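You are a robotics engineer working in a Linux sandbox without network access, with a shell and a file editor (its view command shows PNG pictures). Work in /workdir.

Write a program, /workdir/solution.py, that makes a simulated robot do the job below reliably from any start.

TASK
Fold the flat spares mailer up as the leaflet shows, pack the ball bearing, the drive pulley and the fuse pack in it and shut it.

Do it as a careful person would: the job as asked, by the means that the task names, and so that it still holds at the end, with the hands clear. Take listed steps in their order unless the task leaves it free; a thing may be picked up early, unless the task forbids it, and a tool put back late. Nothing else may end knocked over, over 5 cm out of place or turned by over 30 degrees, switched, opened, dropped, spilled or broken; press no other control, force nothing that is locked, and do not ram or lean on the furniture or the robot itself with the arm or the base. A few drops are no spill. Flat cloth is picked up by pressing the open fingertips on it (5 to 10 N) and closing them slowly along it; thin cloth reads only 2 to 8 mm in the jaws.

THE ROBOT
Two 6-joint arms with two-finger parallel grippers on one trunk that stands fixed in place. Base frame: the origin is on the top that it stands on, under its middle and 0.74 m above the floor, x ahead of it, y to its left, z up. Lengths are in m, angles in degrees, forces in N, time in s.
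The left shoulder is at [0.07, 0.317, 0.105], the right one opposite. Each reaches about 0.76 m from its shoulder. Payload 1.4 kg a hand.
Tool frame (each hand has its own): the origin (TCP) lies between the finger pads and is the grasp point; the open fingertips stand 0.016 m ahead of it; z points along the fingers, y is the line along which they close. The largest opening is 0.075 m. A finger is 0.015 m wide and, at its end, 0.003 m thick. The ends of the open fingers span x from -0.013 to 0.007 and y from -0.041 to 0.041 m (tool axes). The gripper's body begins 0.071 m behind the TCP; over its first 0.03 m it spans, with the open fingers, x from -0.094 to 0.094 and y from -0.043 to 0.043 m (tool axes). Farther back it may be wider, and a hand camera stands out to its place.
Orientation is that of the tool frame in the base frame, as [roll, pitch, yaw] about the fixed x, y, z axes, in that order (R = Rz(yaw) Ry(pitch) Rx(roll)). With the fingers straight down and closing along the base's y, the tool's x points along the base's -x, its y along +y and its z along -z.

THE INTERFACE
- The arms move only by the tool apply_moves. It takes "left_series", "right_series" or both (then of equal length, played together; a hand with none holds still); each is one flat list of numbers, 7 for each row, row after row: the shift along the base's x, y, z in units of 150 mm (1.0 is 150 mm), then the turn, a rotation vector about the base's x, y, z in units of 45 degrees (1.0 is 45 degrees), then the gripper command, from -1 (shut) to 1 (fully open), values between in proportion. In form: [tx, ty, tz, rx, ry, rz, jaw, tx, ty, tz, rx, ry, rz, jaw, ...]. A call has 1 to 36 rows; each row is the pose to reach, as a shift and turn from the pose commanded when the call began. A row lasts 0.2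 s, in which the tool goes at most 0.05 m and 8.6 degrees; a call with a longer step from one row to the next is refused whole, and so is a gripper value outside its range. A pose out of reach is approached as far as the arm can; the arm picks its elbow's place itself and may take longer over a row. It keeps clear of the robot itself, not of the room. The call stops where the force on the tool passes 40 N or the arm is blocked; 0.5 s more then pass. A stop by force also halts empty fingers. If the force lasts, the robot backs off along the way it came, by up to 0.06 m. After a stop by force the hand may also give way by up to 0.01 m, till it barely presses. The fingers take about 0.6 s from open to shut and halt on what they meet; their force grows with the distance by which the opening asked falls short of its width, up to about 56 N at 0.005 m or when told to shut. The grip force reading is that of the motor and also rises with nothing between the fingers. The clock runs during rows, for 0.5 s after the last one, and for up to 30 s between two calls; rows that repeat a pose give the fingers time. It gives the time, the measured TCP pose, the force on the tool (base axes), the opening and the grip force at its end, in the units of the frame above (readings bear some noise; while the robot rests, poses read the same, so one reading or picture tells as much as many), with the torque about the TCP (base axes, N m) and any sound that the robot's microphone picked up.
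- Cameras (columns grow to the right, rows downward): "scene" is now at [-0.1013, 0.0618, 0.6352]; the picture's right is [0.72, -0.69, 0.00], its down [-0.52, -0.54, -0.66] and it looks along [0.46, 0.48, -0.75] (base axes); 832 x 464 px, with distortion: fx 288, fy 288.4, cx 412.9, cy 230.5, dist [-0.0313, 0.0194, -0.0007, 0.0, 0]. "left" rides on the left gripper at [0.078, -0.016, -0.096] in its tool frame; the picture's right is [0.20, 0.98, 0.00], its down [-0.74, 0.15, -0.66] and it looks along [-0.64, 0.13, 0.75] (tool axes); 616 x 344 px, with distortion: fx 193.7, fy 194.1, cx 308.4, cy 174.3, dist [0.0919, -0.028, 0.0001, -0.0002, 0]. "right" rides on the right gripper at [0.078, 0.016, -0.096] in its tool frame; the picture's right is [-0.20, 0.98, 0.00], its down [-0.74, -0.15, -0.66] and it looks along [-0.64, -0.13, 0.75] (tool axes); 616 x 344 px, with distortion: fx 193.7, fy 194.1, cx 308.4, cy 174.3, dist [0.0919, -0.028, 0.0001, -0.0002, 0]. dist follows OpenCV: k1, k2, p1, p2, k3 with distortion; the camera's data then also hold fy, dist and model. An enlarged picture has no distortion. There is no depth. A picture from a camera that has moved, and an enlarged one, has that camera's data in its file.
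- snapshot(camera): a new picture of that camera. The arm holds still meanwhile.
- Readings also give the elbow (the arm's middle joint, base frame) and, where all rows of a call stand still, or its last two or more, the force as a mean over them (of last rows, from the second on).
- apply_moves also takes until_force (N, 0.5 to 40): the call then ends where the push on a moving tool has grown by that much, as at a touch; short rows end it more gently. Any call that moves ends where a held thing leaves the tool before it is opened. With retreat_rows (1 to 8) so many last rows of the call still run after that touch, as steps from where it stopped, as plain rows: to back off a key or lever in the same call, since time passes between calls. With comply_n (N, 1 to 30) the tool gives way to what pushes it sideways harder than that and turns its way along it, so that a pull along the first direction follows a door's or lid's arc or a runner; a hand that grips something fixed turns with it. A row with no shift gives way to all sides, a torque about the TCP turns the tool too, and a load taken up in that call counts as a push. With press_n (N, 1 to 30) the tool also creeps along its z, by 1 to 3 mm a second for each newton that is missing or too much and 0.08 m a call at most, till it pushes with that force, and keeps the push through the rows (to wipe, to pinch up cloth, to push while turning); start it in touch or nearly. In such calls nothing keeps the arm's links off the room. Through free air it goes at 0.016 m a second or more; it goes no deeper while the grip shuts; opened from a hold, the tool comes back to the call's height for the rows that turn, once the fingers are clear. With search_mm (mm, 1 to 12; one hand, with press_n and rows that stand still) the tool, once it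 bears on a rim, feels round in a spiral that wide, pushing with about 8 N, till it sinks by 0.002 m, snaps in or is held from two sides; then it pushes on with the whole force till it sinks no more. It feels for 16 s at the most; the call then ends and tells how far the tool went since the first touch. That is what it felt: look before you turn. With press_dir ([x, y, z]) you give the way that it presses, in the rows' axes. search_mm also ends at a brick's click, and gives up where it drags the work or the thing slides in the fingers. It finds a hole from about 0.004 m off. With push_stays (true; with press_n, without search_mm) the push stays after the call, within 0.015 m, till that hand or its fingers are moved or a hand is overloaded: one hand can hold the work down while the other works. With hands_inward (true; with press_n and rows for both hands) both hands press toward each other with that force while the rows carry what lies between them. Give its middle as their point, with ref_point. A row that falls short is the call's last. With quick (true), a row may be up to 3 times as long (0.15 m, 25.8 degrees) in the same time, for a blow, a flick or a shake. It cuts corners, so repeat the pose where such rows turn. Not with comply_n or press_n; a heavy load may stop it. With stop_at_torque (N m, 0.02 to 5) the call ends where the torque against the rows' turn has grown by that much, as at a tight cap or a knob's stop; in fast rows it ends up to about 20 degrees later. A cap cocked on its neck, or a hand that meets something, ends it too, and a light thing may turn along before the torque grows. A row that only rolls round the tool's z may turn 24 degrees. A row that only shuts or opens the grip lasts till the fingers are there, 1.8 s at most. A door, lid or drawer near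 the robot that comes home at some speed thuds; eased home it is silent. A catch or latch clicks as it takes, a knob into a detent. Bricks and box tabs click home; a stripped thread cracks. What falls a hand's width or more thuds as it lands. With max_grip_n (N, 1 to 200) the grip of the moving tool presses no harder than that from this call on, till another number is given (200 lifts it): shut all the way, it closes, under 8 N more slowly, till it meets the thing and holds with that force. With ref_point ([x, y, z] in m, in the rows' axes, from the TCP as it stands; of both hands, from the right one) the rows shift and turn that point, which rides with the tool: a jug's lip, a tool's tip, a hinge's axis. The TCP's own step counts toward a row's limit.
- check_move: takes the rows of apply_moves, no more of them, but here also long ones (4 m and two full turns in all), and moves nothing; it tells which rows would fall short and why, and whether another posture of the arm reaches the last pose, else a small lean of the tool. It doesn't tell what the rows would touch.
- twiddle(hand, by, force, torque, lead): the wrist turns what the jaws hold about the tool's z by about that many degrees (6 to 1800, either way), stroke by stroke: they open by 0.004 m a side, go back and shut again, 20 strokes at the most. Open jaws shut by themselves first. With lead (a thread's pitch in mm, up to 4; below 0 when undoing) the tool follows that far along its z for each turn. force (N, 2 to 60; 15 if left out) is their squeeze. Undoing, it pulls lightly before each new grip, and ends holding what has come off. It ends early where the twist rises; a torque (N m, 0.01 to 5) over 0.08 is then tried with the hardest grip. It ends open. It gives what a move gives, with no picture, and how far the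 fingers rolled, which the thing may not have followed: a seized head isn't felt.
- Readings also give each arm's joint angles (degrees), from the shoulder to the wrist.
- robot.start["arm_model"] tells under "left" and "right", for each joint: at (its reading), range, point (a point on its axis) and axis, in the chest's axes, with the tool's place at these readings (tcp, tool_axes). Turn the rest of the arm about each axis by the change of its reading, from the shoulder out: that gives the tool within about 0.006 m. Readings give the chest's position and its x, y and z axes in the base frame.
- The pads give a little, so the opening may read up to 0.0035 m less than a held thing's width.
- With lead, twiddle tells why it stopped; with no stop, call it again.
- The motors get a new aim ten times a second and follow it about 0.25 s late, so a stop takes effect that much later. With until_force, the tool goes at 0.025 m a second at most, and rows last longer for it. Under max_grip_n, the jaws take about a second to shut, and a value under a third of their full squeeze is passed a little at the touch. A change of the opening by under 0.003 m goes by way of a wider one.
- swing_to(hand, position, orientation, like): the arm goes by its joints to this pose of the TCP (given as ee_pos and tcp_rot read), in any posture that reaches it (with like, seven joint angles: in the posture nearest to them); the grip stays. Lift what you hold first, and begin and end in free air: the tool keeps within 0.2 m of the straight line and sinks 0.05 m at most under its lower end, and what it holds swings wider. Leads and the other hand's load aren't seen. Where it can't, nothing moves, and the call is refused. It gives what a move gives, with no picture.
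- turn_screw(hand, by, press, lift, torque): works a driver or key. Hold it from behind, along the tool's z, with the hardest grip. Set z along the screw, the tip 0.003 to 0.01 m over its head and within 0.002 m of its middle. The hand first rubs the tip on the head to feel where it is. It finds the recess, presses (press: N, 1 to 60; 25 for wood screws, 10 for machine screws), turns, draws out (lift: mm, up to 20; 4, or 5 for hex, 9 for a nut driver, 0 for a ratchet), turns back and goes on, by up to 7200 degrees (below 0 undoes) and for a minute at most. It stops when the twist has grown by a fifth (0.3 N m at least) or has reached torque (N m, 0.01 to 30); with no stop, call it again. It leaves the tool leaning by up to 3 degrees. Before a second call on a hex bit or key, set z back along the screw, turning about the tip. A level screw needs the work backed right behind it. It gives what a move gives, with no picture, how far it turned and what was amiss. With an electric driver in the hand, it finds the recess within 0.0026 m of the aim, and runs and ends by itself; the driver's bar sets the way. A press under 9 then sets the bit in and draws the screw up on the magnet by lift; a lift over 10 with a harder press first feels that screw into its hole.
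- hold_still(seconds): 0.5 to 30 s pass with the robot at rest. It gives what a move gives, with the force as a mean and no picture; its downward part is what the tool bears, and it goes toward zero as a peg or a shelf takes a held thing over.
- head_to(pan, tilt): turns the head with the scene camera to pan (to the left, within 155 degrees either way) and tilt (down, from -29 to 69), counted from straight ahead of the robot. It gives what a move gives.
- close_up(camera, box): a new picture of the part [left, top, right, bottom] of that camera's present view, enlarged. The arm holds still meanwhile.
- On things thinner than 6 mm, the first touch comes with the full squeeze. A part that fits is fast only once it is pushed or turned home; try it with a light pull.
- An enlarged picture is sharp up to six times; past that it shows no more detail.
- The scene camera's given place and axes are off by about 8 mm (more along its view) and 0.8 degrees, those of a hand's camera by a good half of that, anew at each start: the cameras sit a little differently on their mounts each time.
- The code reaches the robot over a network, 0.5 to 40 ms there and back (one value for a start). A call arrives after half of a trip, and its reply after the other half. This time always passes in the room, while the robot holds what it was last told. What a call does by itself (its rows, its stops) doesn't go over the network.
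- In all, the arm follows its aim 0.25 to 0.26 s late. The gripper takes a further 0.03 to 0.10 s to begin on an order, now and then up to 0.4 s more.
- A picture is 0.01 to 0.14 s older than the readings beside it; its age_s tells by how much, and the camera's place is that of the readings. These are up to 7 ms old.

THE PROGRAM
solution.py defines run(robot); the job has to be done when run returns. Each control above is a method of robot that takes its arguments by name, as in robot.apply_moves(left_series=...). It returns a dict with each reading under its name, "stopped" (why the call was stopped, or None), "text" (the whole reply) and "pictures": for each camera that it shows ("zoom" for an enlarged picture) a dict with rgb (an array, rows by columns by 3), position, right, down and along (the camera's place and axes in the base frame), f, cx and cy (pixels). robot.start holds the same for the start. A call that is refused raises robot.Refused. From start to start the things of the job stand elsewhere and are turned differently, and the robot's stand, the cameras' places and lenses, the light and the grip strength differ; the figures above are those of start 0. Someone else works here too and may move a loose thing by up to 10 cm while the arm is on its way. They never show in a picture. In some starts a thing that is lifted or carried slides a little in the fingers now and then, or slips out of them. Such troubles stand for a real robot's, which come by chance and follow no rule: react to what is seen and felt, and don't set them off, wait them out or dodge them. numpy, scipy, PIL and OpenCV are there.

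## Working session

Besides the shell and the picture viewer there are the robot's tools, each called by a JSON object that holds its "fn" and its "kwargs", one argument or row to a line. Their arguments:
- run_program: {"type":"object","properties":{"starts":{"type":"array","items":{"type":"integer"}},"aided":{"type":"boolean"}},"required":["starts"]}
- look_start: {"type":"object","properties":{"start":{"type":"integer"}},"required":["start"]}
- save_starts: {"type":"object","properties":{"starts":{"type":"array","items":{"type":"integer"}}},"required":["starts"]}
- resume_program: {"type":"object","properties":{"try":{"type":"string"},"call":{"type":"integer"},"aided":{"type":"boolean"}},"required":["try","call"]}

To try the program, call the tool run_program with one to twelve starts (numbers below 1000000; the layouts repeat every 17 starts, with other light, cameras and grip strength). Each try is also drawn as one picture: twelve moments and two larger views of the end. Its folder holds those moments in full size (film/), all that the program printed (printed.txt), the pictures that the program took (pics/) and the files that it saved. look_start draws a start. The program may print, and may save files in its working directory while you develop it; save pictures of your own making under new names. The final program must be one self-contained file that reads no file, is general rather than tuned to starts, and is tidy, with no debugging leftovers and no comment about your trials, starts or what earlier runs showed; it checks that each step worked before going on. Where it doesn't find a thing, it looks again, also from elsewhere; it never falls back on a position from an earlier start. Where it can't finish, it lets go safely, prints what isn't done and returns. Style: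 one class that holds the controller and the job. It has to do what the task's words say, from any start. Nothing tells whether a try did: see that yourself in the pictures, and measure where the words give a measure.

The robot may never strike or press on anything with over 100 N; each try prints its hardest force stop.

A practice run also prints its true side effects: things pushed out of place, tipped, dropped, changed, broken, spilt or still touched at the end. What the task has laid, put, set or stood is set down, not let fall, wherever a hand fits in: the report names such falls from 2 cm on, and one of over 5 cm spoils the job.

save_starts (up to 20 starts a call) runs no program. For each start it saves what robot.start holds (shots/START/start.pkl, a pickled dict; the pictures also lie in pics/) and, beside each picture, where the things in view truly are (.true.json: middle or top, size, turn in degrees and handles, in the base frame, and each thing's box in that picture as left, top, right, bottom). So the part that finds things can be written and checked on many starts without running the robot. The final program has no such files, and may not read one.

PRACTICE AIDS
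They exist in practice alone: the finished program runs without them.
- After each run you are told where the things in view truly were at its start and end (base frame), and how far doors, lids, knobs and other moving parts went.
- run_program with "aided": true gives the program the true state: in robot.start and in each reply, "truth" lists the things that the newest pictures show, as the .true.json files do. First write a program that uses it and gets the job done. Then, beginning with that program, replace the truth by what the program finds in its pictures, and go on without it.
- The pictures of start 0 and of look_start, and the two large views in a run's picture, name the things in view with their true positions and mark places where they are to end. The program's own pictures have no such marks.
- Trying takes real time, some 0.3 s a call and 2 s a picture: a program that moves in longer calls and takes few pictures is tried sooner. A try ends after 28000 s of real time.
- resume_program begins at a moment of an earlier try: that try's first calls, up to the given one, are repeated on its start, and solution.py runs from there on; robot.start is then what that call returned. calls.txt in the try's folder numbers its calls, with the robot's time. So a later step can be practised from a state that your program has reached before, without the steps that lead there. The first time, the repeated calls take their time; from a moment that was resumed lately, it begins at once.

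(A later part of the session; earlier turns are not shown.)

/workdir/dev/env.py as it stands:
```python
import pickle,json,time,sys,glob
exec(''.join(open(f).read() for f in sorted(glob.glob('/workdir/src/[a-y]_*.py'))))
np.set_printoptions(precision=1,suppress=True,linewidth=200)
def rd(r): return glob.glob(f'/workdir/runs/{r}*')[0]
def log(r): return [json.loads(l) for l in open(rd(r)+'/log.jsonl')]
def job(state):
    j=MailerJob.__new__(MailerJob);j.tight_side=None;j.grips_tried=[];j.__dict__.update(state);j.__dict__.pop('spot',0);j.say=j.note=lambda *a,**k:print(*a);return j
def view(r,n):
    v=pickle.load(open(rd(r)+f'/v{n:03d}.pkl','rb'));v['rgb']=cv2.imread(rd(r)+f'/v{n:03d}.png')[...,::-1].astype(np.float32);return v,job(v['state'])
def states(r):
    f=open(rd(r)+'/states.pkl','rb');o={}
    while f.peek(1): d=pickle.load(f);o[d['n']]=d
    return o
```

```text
truly, at the start (base frame, m): flat spares mailer middle [0.254, 0.2, 0.002], turned 94.0 degrees; ball bearing middle [0.405, 0.453, 0.009], turned 162.0 degrees; flat spares mailer inside top [0.252, 0.199, 0.003], turned 94.0 degrees; drive pulley middle [0.432, -0.058, 0.009], turned 132.0 degrees; fuse pack middle [0.292, 0.459, 0.009], turned -107.0 degrees; leaflet middle [0.094, 0.65, 0.133], turned 77.0 degrees; flat spares mailer right side middle [0.245, 0.315, 0.002], turned to 0.0 degrees (shut 90.0, open 0.0); flat spares mailer right back ear middle [0.153, 0.308, 0.002], turned to 0.0 degrees (shut 90.0, open 0.0); flat spares mailer right front ear middle [0.34, 0.322, 0.002], turned to -0.0 degrees (shut 90.0, open 0.0); flat spares mailer right lid wing middle [0.062, 0.291, 0.002], turned to 0.0 degrees (shut 90.0, open 0.0); flat spares mailer left front ear middle [0.357, 0.091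, 0.002], turned to -0.0 degrees (shut 90.0, open 0.0); flat spares mailer left side middle [0.262, 0.084, 0.002], turned to 0.0 degrees (shut 90.0, open 0.0); flat spares mailer back wall middle [0.161, 0.193, 0.002], turned to -0.0 degrees (shut 90.0, open 0.0)
truly, at the end (base frame, m): flat spares mailer middle [0.279, 0.012, 0.002], turned -93.0 degrees; ball bearing middle [0.262, 0.055, 0.012], turned -139.0 degrees; flat spares mailer inside top [0.28, 0.012, 0.003], turned -93.0 degrees; drive pulley middle [0.262, -0.023, 0.012], turned -153.0 degrees; fuse pack middle [0.31, 0.014, 0.012], turned 87.0 degrees; flat spares mailer left side middle [0.283, 0.104, 0.026], turned to 89.8 degrees (shut 90.0, open 0.0); flat spares mailer left lid wing middle [0.288, 0.099, 0.028], turned to 89.6 degrees (shut 90.0, open 0.0); flat spares mailer left front ear middle [0.216, 0.077, 0.026], turned to 89.6 degrees (shut 90.0, open 0.0); flat spares mailer right side middle [0.274, -0.079, 0.026], turned to 90.1 degrees (shut 90.0, open 0.0); flat spares mailer right lid wing middle [0.28, -0.075, 0.028], turned to 89.9 degrees (shut 90.0, open 0.0); flat spares mailer left back ear middle [0.347, 0.074, 0.026], turned to 89.4 degrees (shut 90.0, open 0.0); flat spares mailer right front ear middle [0.21, -0.047, 0.025], turned to 89.6 degrees (shut 90.0, open 0.0); flat spares mailer right back ear middle [0.342, -0.055, 0.025], turned to 89.4 degrees (shut 90.0, open 0.0); flat spares mailer wall top middle [0.213, 0.015, 0.05], turned to 81.0 degrees (shut 90.0, open 0.0); flat spares mailer lid middle [0.286, 0.012, 0.046], turned to 95.3 degrees (shut 90.0, open 0.0); flat spares mailer inner wall middle [0.216, 0.015, 0.027], turned to 98.0 degrees (shut 90.0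, open 0.0)
truly, parts that move: flat spares mailer right side turns from 90 (shut) to 0 (open) degrees: 0 at the start, 0 to 158.3 on the way, 90.1 at the end; flat spares mailer right back ear turns from 90 (shut) to 0 (open) degrees: 0 at the start, -70.3 to 156.1 on the way, 89.4 at the end; flat spares mailer right front ear turns from 90 (shut) to 0 (open) degrees: -0 at the start, -70.4 to 157.9 on the way, 89.6 at the end; flat spares mailer right lid wing turns from 90 (shut) to 0 (open) degrees: 0 at the start, 0 to 151.5 on the way, 89.9 at the end; flat spares mailer left front ear turns from 90 (shut) to 0 (open) degrees: -0 at the start, -27.9 to 157.6 on the way, 89.6 at the end; flat spares mailer left side turns from 90 (shut) to 0 (open) degrees: 0 at the start, 0 to 146.7 on the way, 89.8 at the end; flat spares mailer back wall turns from 90 (shut) to 0 (open) degrees: -0 at the start, -0.9 to 87.6 on the way, 87.6 at the end; flat spares mailer left back ear turns from 90 (shut) to 0 (open) degrees: 0 at the start, -27.9 to 156.2 on the way, 89.4 at the end
The mailer is folded, packed and shut.

start 1006: the program ran to its end; ended at 1171 s after 544 calls; force stops 0; side effects: none; picture: runs/092_start1006/film.png
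truly, at the start (base frame, m): flat spares mailer middle [0.251, -0.016, 0.002], turned 106.0 degrees; ball bearing middle [0.285, 0.24, 0.009], turned 78.0 degrees; flat spares mailer inside top [0.25, -0.017, 0.003], turned 106.0 degrees; drive pulley middle [0.282, -0.204, 0.009], turned -61.0 degrees; fuse pack middle [0.197, 0.356, 0.009], turned -122.0 degrees; flat spares mailer right front ear middle [0.31, 0.121, 0.002], turned to -0.0 degrees (shut 90.0, open 0.0); flat spares mailer left front ear middle [0.375, -0.101, 0.002], turned to -0.0 degrees (shut 90.0, open 0.0); flat spares mailer left side middle [0.283, -0.127, 0.002], turned to 0.0 degrees (shut 90.0, open 0.0); flat spares mailer left back ear middle [0.194, -0.153, 0.002], turned to 0.0 degrees (shut 90.0, open 0.0); flat spares mailer right side middle [0.219, 0.095, 0.002], turned to 0.0 degrees (shut 90.0, open 0.0); flat spares mailer inner wall middle [0.393, 0.025, 0.002], turned to -0.0 degrees (shut 90.0, open 0.0); flat spares mailer wall top middle [0.367, 0.017, 0.002], turned to -0.0 degrees (shut 90.0, open 0.0); flat spares mailer front wall middle [0.341, 0.01, 0.002], turned to -0.0 degrees (shut 90.0, open 0.0); flat spares mailer left lid wing middle [0.104, -0.168, 0.002], turned to 0.0 degrees (shut 90.0, open 0.0); flat spares mailer back wall middle [0.162, -0.042, 0.002], turned to -0.0 degrees (shut 90.0, open 0.0); flat spares mailer right back ear middle [0.13, 0.069, 0.002], turned to 0.0 degrees (shut 90.0, open 0.0)
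truly, at the end (base frame, m): flat spares mailer middle [0.275, 0.017, 0.002], turned -91.0 degrees; ball bearing middle [0.26, 0.058, 0.012], turned 98.0 degrees; flat spares mailer inside top [0.277, 0.017, 0.003], turned -91.0 degrees; drive pulley middle [0.258, -0.02, 0.012], turned -21.0 degrees; fuse pack middle [0.312, 0.016, 0.012], turned 90.0 degrees; flat spares mailer left side middle [0.277, 0.109, 0.026], turned to 89.8 degrees (shut 90.0, open 0.0); flat spares mailer left lid wing middle [0.282, 0.104, 0.028], turned to 89.6 degrees (shut 90.0, open 0.0); flat spares mailer right side middle [0.273, -0.074, 0.026], turned to 90.0 degrees (shut 90.0, open 0.0); flat spares mailer left front ear middle [0.21, 0.081, 0.026], turned to 89.6 degrees (shut 90.0, open 0.0); flat spares mailer right lid wing middle [0.278, -0.07, 0.028], turned to 90.5 degrees (shut 90.0, open 0.0); flat spares mailer left back ear middle [0.342, 0.081, 0.026], turned to 89.4 degrees (shut 90.0, open 0.0); flat spares mailer right front ear middle [0.208, -0.044, 0.026], turned to 89.6 degrees (shut 90.0, open 0.0); flat spares mailer right back ear middle [0.34, -0.049, 0.025], turned to 89.4 degrees (shut 90.0, open 0.0); flat spares mailer lid middle [0.282, 0.017, 0.046], turned to 95.4 degrees (shut 90.0, open 0.0); flat spares mailer wall top middle [0.209, 0.018, 0.05], turned to 80.0 degrees (shut 90.0, open 0.0); flat spares mailer inner wall middle [0.213, 0.018, 0.027], turned to 99.1 degrees (shut 90.0, open 0.0)
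truly, parts that move: flat spares mailer right front ear turns from 90 (shut) to 0 (open) degrees: -0 at the start, -64.7 to 159 on the way, 89.6 at the end; flat spares mailer left front ear turns from 90 (shut) to 0 (open) degrees: -0 at the start, -31 to 159 on the way, 89.6 at the end; flat spares mailer left side turns from 90 (shut) to 0 (open) degrees: 0 at the start, 0 to 147.4 on the way, 89.8 at the end; flat spares mailer left back ear turns from 90 (shut) to 0 (open) degrees: 0 at the start, -30.9 to 155.1 on the way, 89.4 at the end; flat spares mailer right side turns from 90 (shut) to 0 (open) degrees: 0 at the start, 0 to 156.7 on the way, 90 at the end; flat spares mailer inner wall turns from 90 (shut) to 0 (open) degrees: -0 at the start, -0 to 138.1 on the way, 99.1 at the end; flat spares mailer wall top turns from 90 (shut) to 0 (open) degrees: -0 at the start, -0.1 to 80.6 on the way, 80 at the end; flat spares mailer front wall turns from 90 (shut) to 0 (open) degrees: -0 at the start, -0.6 to 90.7 on the way, 89.5 at the end
The mailer is folded, packed and shut.

start 1007: the program ran to its end; ended at 1325 s after 545 calls; force stops 0; side effects: none; picture: runs/092_start1007/film.png
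truly, at the start (base frame, m): flat spares mailer middle [0.258, 0.089, 0.002], turned -12.0 degrees; ball bearing middle [0.223, 0.487, 0.009], turned 112.0 degrees; flat spares mailer inside top [0.258, 0.09, 0.003], turned -12.0 degrees; drive pulley middle [0.384, -0.153, 0.009], turned -179.0 degrees; fuse pack middle [0.193, 0.609, 0.009], turned 1.0 degrees; flat spares mailer right lid wing middle [0.398, 0.248, 0.002], turned to 0.0 degrees (shut 90.0, open 0.0); flat spares mailer lid flap middle [0.312, 0.348, 0.002], turned to 0.0 degrees (shut 90.0, open 0.0); flat spares mailer lid middle [0.295, 0.266, 0.002], turned to -0.0 degrees (shut 90.0, open 0.0); flat spares mailer right back ear middle [0.39, 0.156, 0.002], turned to 0.0 degrees (shut 90.0, open 0.0); flat spares mailer back wall middle [0.277, 0.18, 0.002], turned to -0.0 degrees (shut 90.0, open 0.0); flat spares mailer left lid wing middle [0.193, 0.29, 0.002], turned to 0.0 degrees (shut 90.0, open 0.0); flat spares mailer right side middle [0.371, 0.065, 0.002], turned to 0.0 degrees (shut 90.0, open 0.0); flat spares mailer left back ear middle [0.164, 0.203, 0.002], turned to 0.0 degrees (shut 90.0, open 0.0); flat spares mailer right front ear middle [0.352, -0.028, 0.002], turned to -0.0 degrees (shut 90.0, open 0.0); flat spares mailer inner wall middle [0.228, -0.056, 0.002], turned to 0.0 degrees (shut 90.0, open 0.0); flat spares mailer left side middle [0.145, 0.112, 0.002], turned to 0.0 degrees (shut 90.0, open 0.0)
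truly, at the end (base frame, m): flat spares mailer middle [0.283, 0.025, 0.002], turned -91.0 degrees; ball bearing middle [0.288, 0.08, 0.012], turned 58.0 degrees; flat spares mailer inside top [0.285, 0.025, 0.003], turned -91.0 degrees; drive pulley middle [0.274, 0.0, 0.012], turned -8.0 degrees; fuse pack middle [0.32, 0.025, 0.012], turned -82.0 degrees; flat spares mailer left side middle [0.285, 0.116, 0.026], turned to 89.7 degrees (shut 90.0, open 0.0); flat spares mailer left lid wing middle [0.29, 0.112, 0.028], turned to 87.8 degrees (shut 90.0, open 0.0); flat spares mailer right side middle [0.281, -0.067, 0.026], turned to 89.7 degrees (shut 90.0, open 0.0); flat spares mailer right lid wing middle [0.286, -0.063, 0.028], turned to 89.1 degrees (shut 90.0, open 0.0); flat spares mailer left back ear middle [0.351, 0.088, 0.026], turned to 89.4 degrees (shut 90.0, open 0.0); flat spares mailer right front ear middle [0.216, -0.036, 0.026], turned to 89.6 degrees (shut 90.0, open 0.0); flat spares mailer right back ear middle [0.347, -0.042, 0.026], turned to 89.4 degrees (shut 90.0, open 0.0); flat spares mailer wall top middle [0.217, 0.026, 0.05], turned to 80.0 degrees (shut 90.0, open 0.0); flat spares mailer lid middle [0.29, 0.025, 0.047], turned to 95.1 degrees (shut 90.0, open 0.0); flat spares mailer inner wall middle [0.221, 0.026, 0.027], turned to 99.0 degrees (shut 90.0, open 0.0); flat spares mailer lid flap middle [0.225, 0.026, 0.024], turned to 84.6 degrees (shut 90.0, open 0.0)
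truly, parts that move: flat spares mailer right lid wing turns from 90 (shut) to 0 (open) degrees: 0 at the start, 0 to 153.2 on the way, 89.1 at the end; flat spares mailer lid flap turns from 90 (shut) to 0 (open) degrees: 0 at the start, -4.1 to 125.9 on the way, 84.6 at the end; flat spares mailer lid turns from 90 (shut) to 0 (open) degrees: -0 at the start, -1.4 to 95.1 on the way, 95.1 at the end; flat spares mailer right back ear turns from 90 (shut) to 0 (open) degrees: 0 at the start, -38.6 to 156.4 on the way, 89.4 at the end; flat spares mailer back wall turns from 90 (shut) to 0 (open) degrees: -0 at the start, -1 to 87.8 on the way, 87.5 at the end; flat spares mailer left lid wing turns from 90 (shut) to 0 (open) degrees: 0 at the start, 0 to 151.3 on the way, 87.8 at the end; flat spares mailer right side turns from 90 (shut) to 0 (open) degrees: 0 at the start, 0 to 149.3 on the way, 89.7 at the end; flat spares mailer left back ear turns from 90 (shut) to 0 (open) degrees: 0 at the start, -29.3 to 156.3 on the way, 89.4 at the end
The mailer is folded, packed and shut.

start 1008: the program ran to its end; ended at 1199 s after 501 calls; force stops 0; side effects: none; picture: runs/092_start1008/film.png
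truly, at the start (base frame, m): flat spares mailer middle [0.223, 0.298, 0.002], turned 98.0 degrees; ball bearing middle [0.293, 0.485, 0.009], turned -24.0 degrees; flat spares mailer inside top [0.222, 0.298, 0.003], turned 98.0 degrees; drive pulley middle [0.34, 0.026, 0.009], turned 76.0 degrees; fuse pack middle [0.4, 0.509, 0.009], turned 132.0 degrees; leaflet middle [0.048, 0.646, 0.133], turned 94.0 degrees; flat spares mailer right side middle [0.208, 0.412, 0.002], turned to 0.0 degrees (shut 90.0, open 0.0); flat spares mailer right front ear middle [0.302, 0.425, 0.002], turned to -0.0 degrees (shut 90.0, open 0.0); flat spares mailer right back ear middle [0.116, 0.4, 0.002], turned to 0.0 degrees (shut 90.0, open 0.0); flat spares mailer right lid wing middle [0.027, 0.377, 0.002], turned to 0.0 degrees (shut 90.0, open 0.0); flat spares mailer front wall middle [0.316, 0.31, 0.002], turned to -0.0 degrees (shut 90.0, open 0.0); flat spares mailer back wall middle [0.131, 0.285, 0.002], turned to -0.0 degrees (shut 90.0, open 0.0); flat spares mailer wall top middle [0.343, 0.314, 0.002], turned to -0.0 degrees (shut 90.0, open 0.0); flat spares mailer inner wall middle [0.369, 0.318, 0.002], turned to -0.0 degrees (shut 90.0, open 0.0); flat spares mailer lid middle [0.044, 0.274, 0.002], turned to -0.0 degrees (shut 90.0, open 0.0); flat spares mailer lid flap middle [-0.039, 0.262, 0.002], turned to 0.0 degrees (shut 90.0, open 0.0)
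truly, at the end (base frame, m): flat spares mailer middle [0.281, 0.019, 0.002], turned -91.0 degrees; ball bearing middle [0.264, 0.054, 0.012], turned -69.0 degrees; flat spares mailer inside top [0.283, 0.019, 0.003], turned -91.0 degrees; drive pulley middle [0.269, -0.022, 0.012], turned 14.0 degrees; fuse pack middle [0.315, 0.016, 0.012], turned -91.0 degrees; flat spares mailer left side middle [0.283, 0.11, 0.026], turned to 89.8 degrees (shut 90.0, open 0.0); flat spares mailer left lid wing middle [0.288, 0.106, 0.028], turned to 87.9 degrees (shut 90.0, open 0.0); flat spares mailer right side middle [0.28, -0.073, 0.026], turned to 89.8 degrees (shut 90.0, open 0.0); flat spares mailer right lid wing middle [0.285, -0.069, 0.028], turned to 89.6 degrees (shut 90.0, open 0.0); flat spares mailer left back ear middle [0.348, 0.082, 0.026], turned to 89.4 degrees (shut 90.0, open 0.0); flat spares mailer right front ear middle [0.215, -0.043, 0.026], turned to 89.6 degrees (shut 90.0, open 0.0); flat spares mailer right back ear middle [0.347, -0.047, 0.026], turned to 89.4 degrees (shut 90.0, open 0.0); flat spares mailer wall top middle [0.215, 0.019, 0.05], turned to 81.1 degrees (shut 90.0, open 0.0); flat spares mailer lid middle [0.288, 0.019, 0.046], turned to 95.3 degrees (shut 90.0, open 0.0); flat spares mailer inner wall middle [0.219, 0.019, 0.027], turned to 97.9 degrees (shut 90.0, open 0.0); flat spares mailer lid flap middle [0.224, 0.019, 0.024], turned to 84.4 degrees (shut 90.0, open 0.0)
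truly, parts that move: flat spares mailer right side turns from 90 (shut) to 0 (open) degrees: 0 at the start, 0 to 148 on the way, 89.8 at the end; flat spares mailer right front ear turns from 90 (shut) to 0 (open) degrees: -0 at the start, -33.5 to 158.3 on the way, 89.6 at the end; flat spares mailer right back ear turns from 90 (shut) to 0 (open) degrees: 0 at the start, -33.4 to 156 on the way, 89.4 at the end; flat spares mailer right lid wing turns from 90 (shut) to 0 (open) degrees: 0 at the start, 0 to 151.3 on the way, 89.6 at the end; flat spares mailer front wall turns from 90 (shut) to 0 (open) degrees: -0 at the start, -0 to 90.7 on the way, 89.5 at the end; flat spares mailer back wall turns from 90 (shut) to 0 (open) degrees: -0 at the start, -0.9 to 87.6 on the way, 87.6 at the end; flat spares mailer wall top turns from 90 (shut) to 0 (open) degrees: -0 at the start, -0.2 to 82.2 on the way, 81.1 at the end; flat spares mailer inner wall turns from 90 (shut) to 0 (open) degrees: -0 at the start, -0 to 138.7 on the way, 97.9 at the end
The mailer is folded, packed and shut.

start 1009: the program ran to its end; ended at 1305 s after 575 calls; force stops 0; side effects: none; picture: runs/092_start1009/film.png
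truly, at the start (base frame, m): flat spares mailer middle [0.229, -0.296, 0.002], turned 169.0 degrees; ball bearing middle [0.02, -0.149, 0.009], turned 140.0 degrees; flat spares mailer inside top [0.228, -0.298, 0.003], turned 169.0 degrees; drive pulley middle [0.343, -0.527, 0.009], turned 26.0 degrees; fuse pack middle [0.253, -0.021, 0.009], turned -166.0 degrees; flat spares mailer left side middle [0.342, -0.318, 0.002], turned to 0.0 degrees (shut 90.0, open 0.0); flat spares mailer left front ear middle [0.36, -0.225, 0.002], turned to -0.0 degrees (shut 90.0, open 0.0); flat spares mailer left back ear middle [0.324, -0.409, 0.002], turned to 0.0 degrees (shut 90.0, open 0.0); flat spares mailer front wall middle [0.247, -0.204, 0.002], turned to -0.0 degrees (shut 90.0, open 0.0); flat spares mailer wall top middle [0.252, -0.178, 0.002], turned to -0.0 degrees (shut 90.0, open 0.0); flat spares mailer inner wall middle [0.257, -0.151, 0.002], turned to 0.0 degrees (shut 90.0, open 0.0); flat spares mailer back wall middle [0.211, -0.388, 0.002], turned to -0.0 degrees (shut 90.0, open 0.0); flat spares mailer left lid wing middle [0.297, -0.497, 0.002], turned to 0.0 degrees (shut 90.0, open 0.0); flat spares mailer lid middle [0.194, -0.474, 0.002], turned to -0.0 degrees (shut 90.0, open 0.0); flat spares mailer right side middle [0.115, -0.274, 0.002], turned to 0.0 degrees (shut 90.0, open 0.0); flat spares mailer right front ear middle [0.134, -0.181, 0.002], turned to -0.0 degrees (shut 90.0, open 0.0)
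truly, at the end (base frame, m): flat spares mailer middle [0.277, 0.01, 0.002], turned -89.0 degrees; flat spares mailer inside top [0.279, 0.01, 0.003], turned -89.0 degrees; flat spares mailer right side middle [0.279, -0.082, 0.026], turned to 89.8 degrees (shut 90.0, open 0.0); flat spares mailer left side middle [0.275, 0.101, 0.026], turned to 89.8 degrees (shut 90.0, open 0.0); flat spares mailer right lid wing middle [0.284, -0.077, 0.028], turned to 89.8 degrees (shut 90.0, open 0.0); flat spares mailer left lid wing middle [0.28, 0.097, 0.028], turned to 89.9 degrees (shut 90.0, open 0.0); flat spares mailer right front ear middle [0.212, -0.054, 0.026], turned to 89.6 degrees (shut 90.0, open 0.0); flat spares mailer left back ear middle [0.342, 0.076, 0.026], turned to 89.4 degrees (shut 90.0, open 0.0); flat spares mailer left front ear middle [0.21, 0.071, 0.026], turned to 89.6 degrees (shut 90.0, open 0.0); flat spares mailer right back ear middle [0.344, -0.053, 0.026], turned to 89.4 degrees (shut 90.0, open 0.0); flat spares mailer lid middle [0.284, 0.01, 0.046], turned to 95.3 degrees (shut 90.0, open 0.0); flat spares mailer wall top middle [0.211, 0.009, 0.05], turned to 82.5 degrees (shut 90.0, open 0.0); flat spares mailer inner wall middle [0.215, 0.009, 0.027], turned to 96.6 degrees (shut 90.0, open 0.0); flat spares mailer lid flap middle [0.219, 0.009, 0.023], turned to 84.4 degrees (shut 90.0, open 0.0); flat spares mailer front wall middle [0.208, 0.008, 0.026], turned to 89.5 degrees (shut 90.0, open 0.0); flat spares mailer back wall middle [0.347, 0.011, 0.026], turned to 87.5 degrees (shut 90.0, open 0.0)
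truly, parts that move: flat spares mailer left side turns from 90 (shut) to 0 (open) degrees: 0 at the start, 0 to 147.4 on the way, 89.8 at the end; flat spares mailer left front ear turns from 90 (shut) to 0 (open) degrees: -0 at the start, -30.8 to 159.2 on the way, 89.6 at the end; flat spares mailer left back ear turns from 90 (shut) to 0 (open) degrees: 0 at the start, -30.7 to 154.9 on the way, 89.4 at the end; flat spares mailer front wall turns from 90 (shut) to 0 (open) degrees: -0 at the start, -1.4 to 90.7 on the way, 89.5 at the end; flat spares mailer wall top turns from 90 (shut) to 0 (open) degrees: -0 at the start, -0.2 to 83.7 on the way, 82.5 at the end; flat spares mailer inner wall turns from 90 (shut) to 0 (open) degrees: 0 at the start, -0.1 to 136.7 on the way, 96.6 at the end; flat spares mailer back wall turns from 90 (shut) to 0 (open) degrees: -0 at the start, -1.1 to 90.6 on the way, 87.5 at the end; flat spares mailer left lid wing turns from 90 (shut) to 0 (open) degrees: 0 at the start, -0.3 to 152.4 on the way, 89.9 at the end
A step was cut short: a hand fell short of its path
The mailer is folded, packed and shut.

start 1010: the program ran to its end; ended at 1162 s after 523 calls; force stops 0; side effects: none; picture: runs/092_start1010/film.png
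truly, at the start (base frame, m): flat spares mailer middle [0.305, 0.336, 0.002], turned 90.0 degrees; ball bearing middle [0.342, 0.722, 0.009], turned 133.0 degrees; flat spares mailer inside top [0.303, 0.336, 0.003], turned 90.0 degrees; drive pulley middle [0.376, 0.011, 0.009], turned -78.0 degrees; fuse pack middle [0.233, 0.538, 0.009], turned 0.0 degrees; flat spares mailer front wall middle [0.398, 0.335, 0.002], turned to -0.0 degrees (shut 90.0, open 0.0); flat spares mailer wall top middle [0.425, 0.335, 0.002], turned to -0.0 degrees (shut 90.0, open 0.0); flat spares mailer inner wall middle [0.452, 0.335, 0.002], turned to -0.0 degrees (shut 90.0, open 0.0); flat spares mailer left front ear middle [0.399, 0.219, 0.002], turned to -0.0 degrees (shut 90.0, open 0.0); flat spares mailer left side middle [0.304, 0.22, 0.002], turned to 0.0 degrees (shut 90.0, open 0.0); flat spares mailer right front ear middle [0.4, 0.45, 0.002], turned to -0.0 degrees (shut 90.0, open 0.0); flat spares mailer right side middle [0.306, 0.451, 0.002], turned to 0.0 degrees (shut 90.0, open 0.0); flat spares mailer back wall middle [0.211, 0.336, 0.002], turned to -0.0 degrees (shut 90.0, open 0.0); flat spares mailer left back ear middle [0.211, 0.221, 0.002], turned to 0.0 degrees (shut 90.0, open 0.0); flat spares mailer lid middle [0.123, 0.337, 0.002], turned to -0.0 degrees (shut 90.0, open 0.0); flat spares mailer left lid wing middle [0.12, 0.232, 0.002], turned to 0.0 degrees (shut 90.0, open 0.0)
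truly, at the end (base frame, m): flat spares mailer middle [0.286, 0.008, 0.002], turned -91.0 degrees; ball bearing middle [0.267, 0.046, 0.012], turned 13.0 degrees; flat spares mailer inside top [0.288, 0.008, 0.003], turned -91.0 degrees; drive pulley middle [0.27, -0.031, 0.012], turned -137.0 degrees; fuse pack middle [0.318, 0.006, 0.012], turned -91.0 degrees; flat spares mailer left side middle [0.288, 0.1, 0.026], turned to 89.7 degrees (shut 90.0, open 0.0); flat spares mailer left lid wing middle [0.293, 0.095, 0.029], turned to 90.0 degrees (shut 90.0, open 0.0); flat spares mailer right side middle [0.284, -0.084, 0.026], turned to 89.7 degrees (shut 90.0, open 0.0); flat spares mailer right lid wing middle [0.289, -0.079, 0.029], turned to 90.3 degrees (shut 90.0, open 0.0); flat spares mailer left front ear middle [0.221, 0.072, 0.026], turned to 89.6 degrees (shut 90.0, open 0.0); flat spares mailer left back ear middle [0.353, 0.071, 0.026], turned to 89.4 degrees (shut 90.0, open 0.0); flat spares mailer right front ear middle [0.219, -0.053, 0.026], turned to 89.6 degrees (shut 90.0, open 0.0); flat spares mailer right back ear middle [0.35, -0.058, 0.026], turned to 89.4 degrees (shut 90.0, open 0.0); flat spares mailer lid middle [0.293, 0.008, 0.047], turned to 94.9 degrees (shut 90.0, open 0.0); flat spares mailer wall top middle [0.22, 0.01, 0.05], turned to 80.3 degrees (shut 90.0, open 0.0); flat spares mailer inner wall middle [0.224, 0.009, 0.027], turned to 98.8 degrees (shut 90.0, open 0.0)
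truly, parts that move: flat spares mailer front wall turns from 90 (shut) to 0 (open) degrees: -0 at the start, -0 to 90.7 on the way, 89.5 at the end; flat spares mailer wall top turns from 90 (shut) to 0 (open) degrees: -0 at the start, -0.1 to 80.9 on the way, 80.3 at the end; flat spares mailer inner wall turns from 90 (shut) to 0 (open) degrees: -0 at the start, -0 to 139.3 on the way, 98.8 at the end; flat spares mailer left front ear turns from 90 (shut) to 0 (open) degrees: -0 at the start, -55.1 to 157.6 on the way, 89.6 at the end; flat spares mailer left side turns from 90 (shut) to 0 (open) degrees: 0 at the start, 0 to 153.7 on the way, 89.7 at the end; flat spares mailer right front ear turns from 90 (shut) to 0 (open) degrees: -0 at the start, -35.8 to 158 on the way, 89.6 at the end; flat spares mailer right side turns from 90 (shut) to 0 (open) degrees: 0 at the start, 0 to 148.6 on the way, 89.7 at the end; flat spares mailer back wall turns from 90 (shut) to 0 (open) degrees: -0 at the start, -0.9 to 87.6 on the way, 87.6 at the end
The mailer is folded, packed and shut.

start 1011: the program ran to its end; ended at 1259 s after 584 calls; force stops 0; side effects: none; picture: runs/092_start1011/film.png
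truly, at the start (base frame, m): flat spares mailer middle [0.293, 0.279, 0.002], turned 105.0 degrees; ball bearing middle [0.299, 0.454, 0.009], turned 9.0 degrees; flat spares mailer inside top [0.291, 0.279, 0.003], turned 105.0 degrees; drive pulley middle [0.297, 0.049, 0.009], turned -166.0 degrees; fuse pack middle [0.437, 0.499, 0.009], turned 85.0 degrees; leaflet middle [0.051, 0.662, 0.133], turned 89.0 degrees; flat spares mailer right side middle [0.264, 0.391, 0.002], turned to 0.0 degrees (shut 90.0, open 0.0); flat spares mailer right back ear middle [0.174, 0.368, 0.002], turned to 0.0 degrees (shut 90.0, open 0.0); flat spares mailer right front ear middle [0.356, 0.415, 0.002], turned to -0.0 degrees (shut 90.0, open 0.0); flat spares mailer right lid wing middle [0.088, 0.334, 0.002], turned to 0.0 degrees (shut 90.0, open 0.0); flat spares mailer back wall middle [0.203, 0.256, 0.002], turned to -0.0 degrees (shut 90.0, open 0.0); flat spares mailer front wall middle [0.383, 0.303, 0.002], turned to -0.0 degrees (shut 90.0, open 0.0); flat spares mailer wall top middle [0.41, 0.31, 0.002], turned to -0.0 degrees (shut 90.0, open 0.0); flat spares mailer inner wall middle [0.436, 0.317, 0.002], turned to -0.0 degrees (shut 90.0, open 0.0); flat spares mailer lid middle [0.117, 0.234, 0.002], turned to -0.0 degrees (shut 90.0, open 0.0)
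truly, at the end (base frame, m): flat spares mailer middle [0.281, 0.018, 0.002], turned -90.0 degrees; ball bearing middle [0.265, 0.058, 0.012], turned -35.0 degrees; flat spares mailer inside top [0.283, 0.018, 0.003], turned -90.0 degrees; drive pulley middle [0.268, -0.02, 0.012], turned -25.0 degrees; fuse pack middle [0.315, 0.02, 0.012], turned -89.0 degrees; flat spares mailer left side middle [0.281, 0.109, 0.026], turned to 89.7 degrees (shut 90.0, open 0.0); flat spares mailer left lid wing middle [0.286, 0.105, 0.029], turned to 89.2 degrees (shut 90.0, open 0.0); flat spares mailer left back ear middle [0.347, 0.083, 0.026], turned to 89.4 degrees (shut 90.0, open 0.0); flat spares mailer right side middle [0.282, -0.074, 0.026], turned to 89.7 degrees (shut 90.0, open 0.0); flat spares mailer right lid wing middle [0.287, -0.069, 0.029], turned to 89.7 degrees (shut 90.0, open 0.0); flat spares mailer right front ear middle [0.216, -0.045, 0.026], turned to 89.6 degrees (shut 90.0, open 0.0); flat spares mailer lid middle [0.289, 0.018, 0.047], turned to 94.3 degrees (shut 90.0, open 0.0); flat spares mailer wall top middle [0.215, 0.017, 0.05], turned to 80.6 degrees (shut 90.0, open 0.0); flat spares mailer right back ear middle [0.348, -0.047, 0.026], turned to 89.4 degrees (shut 90.0, open 0.0); flat spares mailer lid flap middle [0.224, 0.017, 0.026], turned to 85.4 degrees (shut 90.0, open 0.0); flat spares mailer inner wall middle [0.219, 0.017, 0.027], turned to 98.4 degrees (shut 90.0, open 0.0)
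truly, parts that move: flat spares mailer right side turns from 90 (shut) to 0 (open) degrees: 0 at the start, -0.1 to 148.8 on the way, 89.7 at the end; flat spares mailer right back ear turns from 90 (shut) to 0 (open) degrees: 0 at the start, -36.8 to 155.9 on the way, 89.4 at the end; flat spares mailer right front ear turns from 90 (shut) to 0 (open) degrees: -0 at the start, -36.8 to 158 on the way, 89.6 at the end; flat spares mailer right lid wing turns from 90 (shut) to 0 (open) degrees: 0 at the start, 0 to 151.1 on the way, 89.7 at the end; flat spares mailer back wall turns from 90 (shut) to 0 (open) degrees: -0 at the start, -0.9 to 87.5 on the way, 87.5 at the end; flat spares mailer front wall turns from 90 (shut) to 0 (open) degrees: -0 at the start, -0 to 90.7 on the way, 89.5 at the end; flat spares mailer wall top turns from 90 (shut) to 0 (open) degrees: -0 at the start, -0.2 to 81.4 on the way, 80.6 at the end; flat spares mailer inner wall turns from 90 (shut) to 0 (open) degrees: -0 at the start, -0 to 138.6 on the way, 98.4 at the end
A step was cut short: the drive pulley has moved
A step was cut short: a hand fell short of its path
The mailer is folded, packed and shut.
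```

View /workdir/runs/092_start1009/film.png

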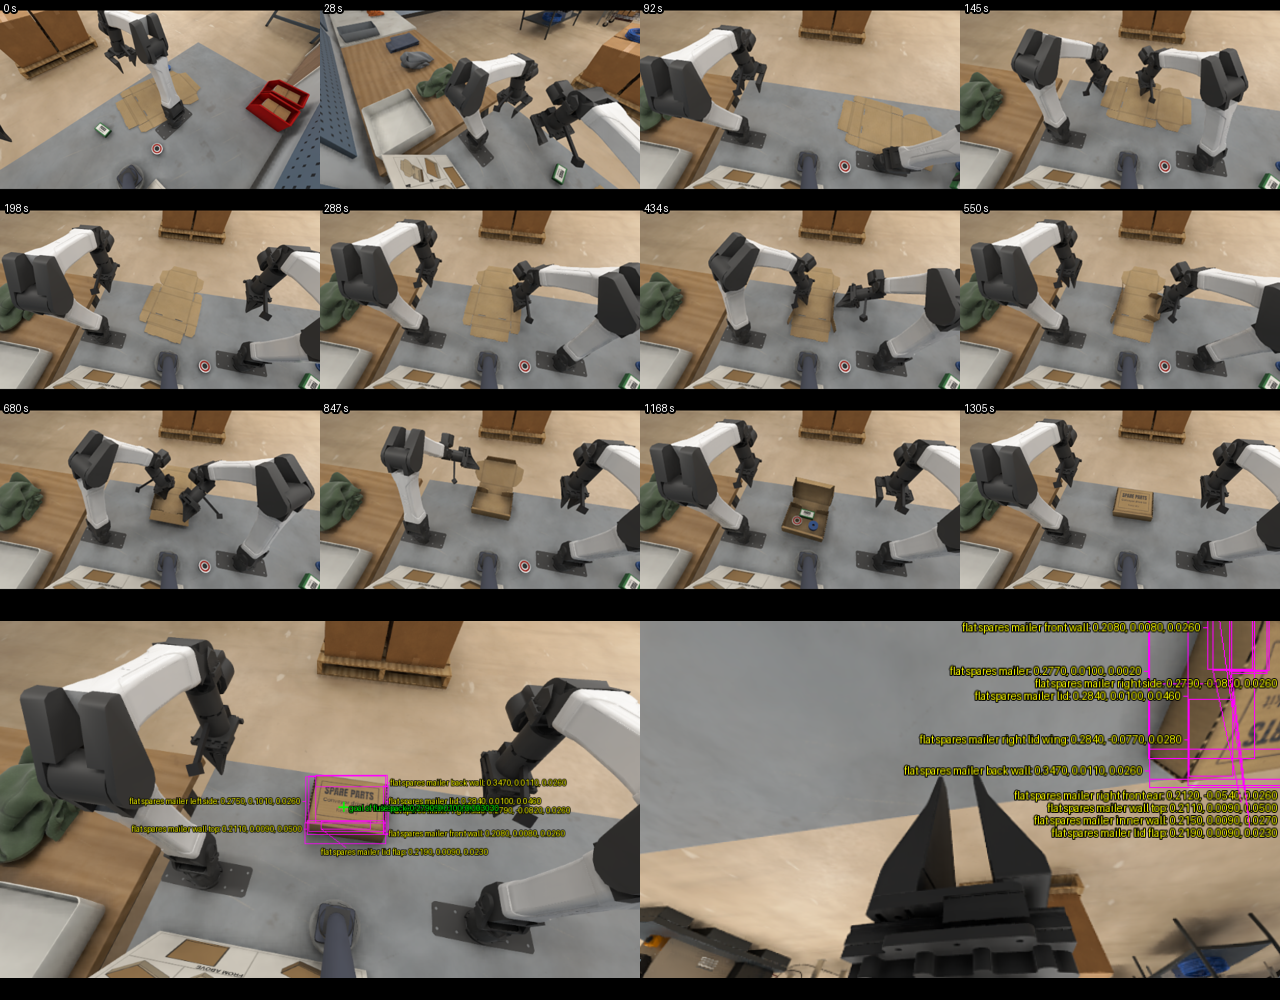

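```bash
cd /workdir; cp solution.py /tmp/solution_092.py; ls runs/092_start1009 runs/092_start1009/film; ls runs/092_start1009/pics | tail -30; grep -n "held thing" runs/092_start100[03]/calls.txt | cut -c1-260; cat runs/092_start1009/printed.txt
```

```text
runs/092_start1009:
calls.txt
film
film.png
pics
printed.txt
solution.py

runs/092_start1009/film:
00_0s.png
01_28s.png
02_92s.png
03_145s.png
04_198s.png
05_288s.png
06_434s.png
07_550s.png
08_680s.png
09_847s.png
10_1168s.png
11_1305s.png
503_right.json
503_right.png
507_right.json
507_right.png
517_right.json
517_right.png
522_zoom.json
522_zoom.png
523_zoom.json
523_zoom.png
530_right.json
530_right.png
533_right.json
533_right.png
542_right.json
542_right.png
546_zoom.json
546_zoom.png
547_zoom.json
547_zoom.png
584_zoom.json
584_zoom.png
585_zoom.json
585_zoom.png
590_zoom.json
590_zoom.png
620_zoom.json
620_zoom.png
632_zoom.json
632_zoom.png
A step was cut short: a hand fell short of its path
The mailer is folded, packed and shut.
```

```bash
cd /workdir && cat dev/latch.py dev/mk.py dev/full.py dev/ang.py; cat dev/hook.py | head -120; ls runs | tail -32; python3 dev/latch.py 090 2>&1 | tail -30
```

```text
exec(open('/workdir/dev/env.py').read())
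for d in sorted(glob.glob('/workdir/runs/*')):
    r=d.split('/')[-1]
    if r[:3]<sys.argv[1]: continue
    try: t=open(d+'/say.txt').read()
    except: continue
    L=None
    for m in re.finditer(r'\n\[(\d+)\] ((?:\S+,\S+,\S+ F\S+ -?\d+/-?\d+/-?\d+/-?\d+/-?\d+ ;\d+ ){7})\|',t):
        n=int(m[1]);L=L or {l['n']:l for l in log(r)};T=L[n-7]['T']
        if T['back wall']['now']>10: continue
        g=lambda k,T=T:f"{T[k]['now']:.0f}"
        P=re.findall(r'(\S+),(\S+),(\S+) F\S+ (\S+) ;',m[2]);rest=t[m.end():];e=re.search(r'AGAIN latch|OK 4|FAILED',rest)
        tr=re.search(r'TROUBLE roll_front (.{0,30})',rest[:e.end()]) if e else None
        print(r,n,'sides',g('left side'),g('right side'),'ears',g('left front ear'),g('right front ear'),'f',g('front wall'),g('wall top'),g('inner wall'),'x',' '.join(p[0] for p in P[2:]),'/'.join(P[-1][3].split('/')[:3]),e and e[0][:5],tr[1] if tr else '')
import sys,glob,pickle,zlib,base64,os
# mk.py exp.py [run call]
s=''.join(open(f).read() for f in sorted(glob.glob('/workdir/src/[a-y]_*.py')));st=None
if len(sys.argv)>2:
    f=open(glob.glob(f'/workdir/runs/{sys.argv[2]}*')[0]+'/states.pkl','rb')
    while f.peek(1):
        d=pickle.load(f)
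        if d['n']==int(sys.argv[3]): st=base64.b64encode(zlib.compress(pickle.dumps(d))).decode()
    assert st
open('/workdir/solution.py','w').write(s+open('/workdir/dev/hook.py').read()+open(sys.argv[1]).read()+f'\nFIRST={int(os.environ.get("FROM",0))}\nQUIET={bool(os.environ.get("Q"))}\nSTATE={st!r}\n')


ONCE=False
def main(s):
    s.FROM=FIRST;s.work()
    if s.T: s.where()
# ang.py run a b : true panel angles per call
exec(open('/workdir/dev/env.py').read())
for l in log(sys.argv[1]):
    if int(sys.argv[2])<=l['n']<=int(sys.argv[3]):
        T=l['T'];m=T['flat spares mailer']
        print(l['n'],(1e3*vec(*m['centre'])).round(),m['yaw'],m['tilt'],' '.join(''.join(w[0] for w in k.split())+f'={t["now"]:.0f}' for k,t in sorted(T.items()) if 'now' in t))


import pickle,json,base64,zlib,time,traceback
np.set_printoptions(precision=1,suppress=True,linewidth=200)
W=dict;ONCE=True;L,R_='left','right'
class Dev(MailerJob):
    def __init__(s,robot):
        s.n=0;s.T={};super().__init__(robot)
        if STATE:
            d=pickle.loads(zlib.decompress(base64.b64decode(STATE)));d.pop('spot',0);s.__dict__.update(d)
            if s.overview: s.overview['rgb']=np.zeros((464,832,3),np.float32)
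        s.tr(robot.start)
    def tr(s,r):
        for t in r.get('truth') or []: s.T[t['name'].replace('flat spares mailer ','')]=t
        N=[t['name'][19:] for t in r.get('truth') or []]
        if 'lid' in N and 'back wall' not in N and 'back wall' in s.T:
            t=s.T['lid'];d=vec(*t['centre'])-t['pivot'];s.T['back wall']['now']=float(np.degrees(np.arctan2(d[2],d@np.cross((0,0,1),t['axis'])))%360-t['now'])
    def call(s,c,**k):
        r=super().call(c,**k);s.n+=1;s.tr(r)
        if c=='apply_moves':
            for l in r['text'].split('\n'):
                if not l.startswith(('clock','left_','right_','chest','head','left joints','right joints','stops so far')): s.out(f'  >>{s.n} '+l[:200])
        with open('log.jsonl','a') as f: f.write(json.dumps({'n':s.n,'c':c,'r':{k:v for k,v in r.items() if k not in('pictures','text','truth')},'T':s.T,**{k:{h:list(v) for h,v in getattr(s,k).items()} for k in('aim','command','way','force')}})+'\n')
        return r
    def out(s,l):
        if not QUIET: print(l)
        with open('say.txt','a') as f: f.write(l+'\n')
    def note(s,*a):
        with open('say.txt','a') as f: f.write(f'  ({s.n}) '+' '.join(' '.join(f'{x:.1f}' if isinstance(x,float) else str(x) for x in a).split())+'\n')
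    def look(s,camera,box=None):
        v=super().look(camera,box)
        cv2.imwrite(f'v{s.n:03d}.png',v['rgb'][...,::-1].astype(np.uint8))
        pickle.dump({**v,'rgb':None,'camera':camera,'state':s.state()},open(f'v{s.n:03d}.pkl','wb'));return v
    def state(s):
        d={k:v for k,v in s.__dict__.items() if k!='robot'};d['reading']={k:v for k,v in s.reading.items() if k not in('pictures','text','truth','arm_model')}
        if s.overview: d['overview']={**s.overview,'rgb':None}
        return d
    NAMES={'front':'front wall','top':'wall top','inner':'inner wall','back':'back wall','flap':'lid flap','left wing':'left lid wing','right wing':'right lid wing'}
    def tang(s): return {k:s.T[s.NAMES.get(k,k)]['now'] for k in CREASES}
    def traw(s):
        a=s.tang();P=np.array([apply(folding(k,a),(c[1],c[2],1.6)) for k,c in CREASES.items()]);Q=1e3*np.array([s.T[s.NAMES.get(k,k)]['pivot'] for k in CREASES])
        i=[0,1,2,3,4,5,6,7];m=s.T['flat spares mailer']
        return least_squares(lambda x:(apply(flat_frame(x),P[i])-Q[i])[:,:2].ravel(),[m['centre'][0]*1e3,m['centre'][1]*1e3,m['yaw']],loss='cauchy').x
    def tie(s): s.link=flat_frame(s.place)@np.linalg.inv(flat_frame(s.traw()))
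    def tplace(s):
        f=s.link@flat_frame(s.traw());return vec(f[0,3],f[1,3],heading(f[:,0]))
    def true(s): s.place=s.tplace();s.angles=s.tang()
    FROM=0;PANEL='base'
    def ease(s,h,*path):
        if not s.T: return super().ease(h,*path)
        o='';name=s.PANEL
        for l in path:
            try: s.go(h,l)
            except Failed: s.say(o);raise
            p=s.box(s.tip(h));F=rot(z=-s.place[2])@s.reading[h+"_force"];a=s.tang();q=apply(np.linalg.inv(flat_frame(s.tplace())@folding(name,a)),s.tip(h))
            o+=f'{q[0]:.0f},{q[1]:.1f},{q[2]:.1f} F{F[0]:.0f},{F[1]:.0f},{F[2]:.0f} '+'/'.join(f'{a[k]:.0f}' for k in (s.WATCH or [name]))+' ;'+str(s.n)+' '
        s.say(o)
    WATCH=()
    def again(s,w):
        s.say('AGAIN',w);print('again',s.n,w)
        if ONCE: raise Failed('once')
    def compare(s,ev,borne,place,angles,ranges):
        sh=lambda k:''.join(w[0] for w in k.split()) if ' ' in k else k
        if not s.T: return s.out(f'  obs {place} {ev:.0f} {borne:.2f} '+' '.join(f'{sh(k)}{angles[k]:.0f}' for k in ranges))
        t=s.tang();s.out(' '.join((f'  obs{s.n} {place} err{place-s.tplace()} {ev:.0f} {borne:.2f} '+' '.join(f'{sh(k)}={t[k]:.0f}{angles[k]-t[k]:+.0f}' for k in ranges)).split()))
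    def observe(s,*r): o=super().observe(*r);s.keep();return o
    def where(s):
        s.out('  parts '+' '.join(f"{k[0]}{apply(np.linalg.inv(flat_frame(s.traw())),1e3*vec(*s.T[k]['centre']))}t{s.T[k]['tilt']}" for k in PARTS if k in s.T))
    def drawmap(s,name='map.png',extra=None):
        im=plan_view(s.overview,MAP_GRID,0)*.7;im[s.bare]+=(0,50,0);im[s.clear<0]+=(120,0,0);im[abs(s.inland-4)<3]=255
        if extra is not None: im[extra]+=(0,0,90)
        im=im.clip(0,255).astype(np.uint8)
        for p in s.parts.values(): cv2.circle(im,tuple(map(int,to_map(p))),7,(255,255,0),1)
        cv2.imwrite(name,im.transpose(1,0,2)[::-1,::-1,::-1])
    def keep(s):
        with open('states.pkl','ab') as f: pickle.dump(s.state(),f)
    def track(s,h,miss,extra):
        I=lambda v:','.join(f'{x:.0f}' for x in rot(z=-s.place[2])@v)
        o=f'{s.n}: e{I(miss)} F{I(s.force[h])} '+('/'.join(f'{s.tang()[k]:.0f}' for k in s.WATCH) if s.T else '')
        s.out(o) if s.WATCH else s.note(o)
    def box(s,p): return apply(np.linalg.inv(flat_frame(s.place)),p)
    def pic(s,m=150,y0=-150,y1=150,z=60): return s.look_at([s.at(x,y,zz) for x in(-m,m) for y in(y0,y1) for zz in(0,z)])
    def say(s,*a,h=()):
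        o=f'[{s.n}] '+' '.join(f'{x:.1f}' if isinstance(x,float) else str(x) for x in a)
        for k in ([h] if isinstance(h,str) else h if s.place is not None else ()): o+=f' {k[0]}:{s.box(s.tip(k))} F{np.round(rot(z=-s.place[2])@s.reading[k+"_force"]).astype(int)} o{s.opening(k):.0f}'
        m=s.T.get('flat spares mailer')
        if m: o+=f' | {m["centre"][0]*1e3:.0f},{m["centre"][1]*1e3:.0f},{m["centre"][2]*1e3:.0f},{m["yaw"]:.0f},{m["tilt"]} '+' '.join(''.join(w[0] for w in k.split())+f'={t["now"]:.0f}' for k,t in sorted(s.T.items()) if 'now' in t and abs(t['now']-getattr(s,'was',{}).get(k,0))>0.7)
        s.was={k:(t['now'] if abs(t['now']-getattr(s,'was',{}).get(k,0))>0.7 else getattr(s,'was',{}).get(k,0)) for k,t in s.T.items() if 'now' in t}
        s.out(' '.join(o.split()).replace('[ ','[').replace(' ]',']'))
        with open('states.pkl','ab') as f: pickle.dump(s.state(),f)
def run(robot):
    s=Dev(robot)
    try: main(s)
    except Failed as e: s.say('FAILED',str(e)[:150],h=HANDS if s.place is not None else ());print('FAILED',s.n,str(e)[:100])
    s.say('end t=',s.reading['clock'])
087_start29
087_start46
087_start57
087_start61
087_start63
088_start63
089_start12
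089_start29
089_start46
089_start51
089_start52
089_start53
089_start54
089_start57
089_start58
089_start62
089_start66
089_start67
090_start29
091_start51
092_start1000
092_start1001
092_start1002
092_start1003
092_start1004
092_start1005
092_start1006
092_start1007
092_start1008
092_start1009
092_start1010
092_start1011
```

```bash
cd /workdir && cat > dev/top.py <<'E'
# top.py RUN: wall top angle from latch on
exec(open('/workdir/dev/env.py').read())
for d in sorted(glob.glob(f'/workdir/runs/{sys.argv[1]}*')):
    r=d.split('/')[-1];o=[];last=None
    for l in log(r):
        T=l['T']
        if 'wall top' not in T: continue
        a=T['wall top']['now']
        if a>55 and (last is None or abs(a-last)>0.6):
            o.append(f"{l['n']}:{a:.0f}({l['r'].get('left_force',[0,0,0])[2]:.0f},{l['r'].get('right_force',[0,0,0])[2]:.0f})");last=a
    print(r,' '.join(o[-12:]),re.findall(r'\[(\d+)\] OK 4',open(d+'/say.txt').read()))
E
python3 dev/top.py 089; python3 dev/top.py 090
```

```text
089_start12 338:56(33,0) 339:58(34,-0) 341:70(34,-0) 342:71(34,0) 343:89(31,-2) 344:88(-3,-1) 585:87(5,16) ['350']
089_start29 306:56(26,-1) 307:57(27,-1) 308:58(27,-4) 310:65(4,0) 311:63(4,-0) []
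089_start46 250:56(31,-0) 251:57(32,0) 252:59(31,-2) 254:70(30,-1) 256:86(28,-1) 257:85(-4,-2) 591:85(-1,2) ['263']
089_start51 315:56(25,-0) 316:57(25,-1) 317:58(24,-2) 319:84(28,-2) 320:83(-3,-0) ['324']
089_start52 411:56(25,-3) 412:57(24,-2) 413:58(24,-3) 415:85(28,-2) 416:85(-3,-2) 573:84(1,4) ['420']
089_start53 326:56(26,1) 327:57(24,2) 328:58(25,-0) 330:69(29,-2) 331:72(29,0) 332:84(27,-2) 333:83(-3,-1) ['337']
089_start54 362:57(24,-0) 363:58(25,1) 364:59(25,-2) 366:83(28,-1) 367:82(-2,-0) 526:81(1,6) ['371']
089_start57 445:56(1,25) 446:58(-0,25) 448:70(-1,29) 449:73(1,28) 450:85(-1,28) 451:84(-1,-3) 713:83(1,9) ['455']
089_start58 340:57(25,-1) 341:58(26,-2) 343:85(29,-0) 344:84(-4,-0) ['348']
089_start62 377:56(28,-0) 378:57(30,-0) 379:58(30,0) 381:86(29,-1) 382:85(-4,-2) 571:84(14,2) ['388']
089_start66 272:57(25,-0) 273:58(26,0) 274:59(25,0) 276:69(30,-1) 277:71(30,0) 278:87(29,-1) 279:86(-3,-1) 475:85(1,8) ['283']
089_start67 331:57(26,-0) 332:58(24,-2) 334:70(31,-1) 335:72(30,-1) 336:86(28,-1) 337:85(-2,0) 492:84(1,-1) ['341']
090_start29 330:57(31,1) 332:58(30,-3) 333:69(30,-2) 334:70(30,1) 335:86(27,-1) 336:85(-3,-1) []
```

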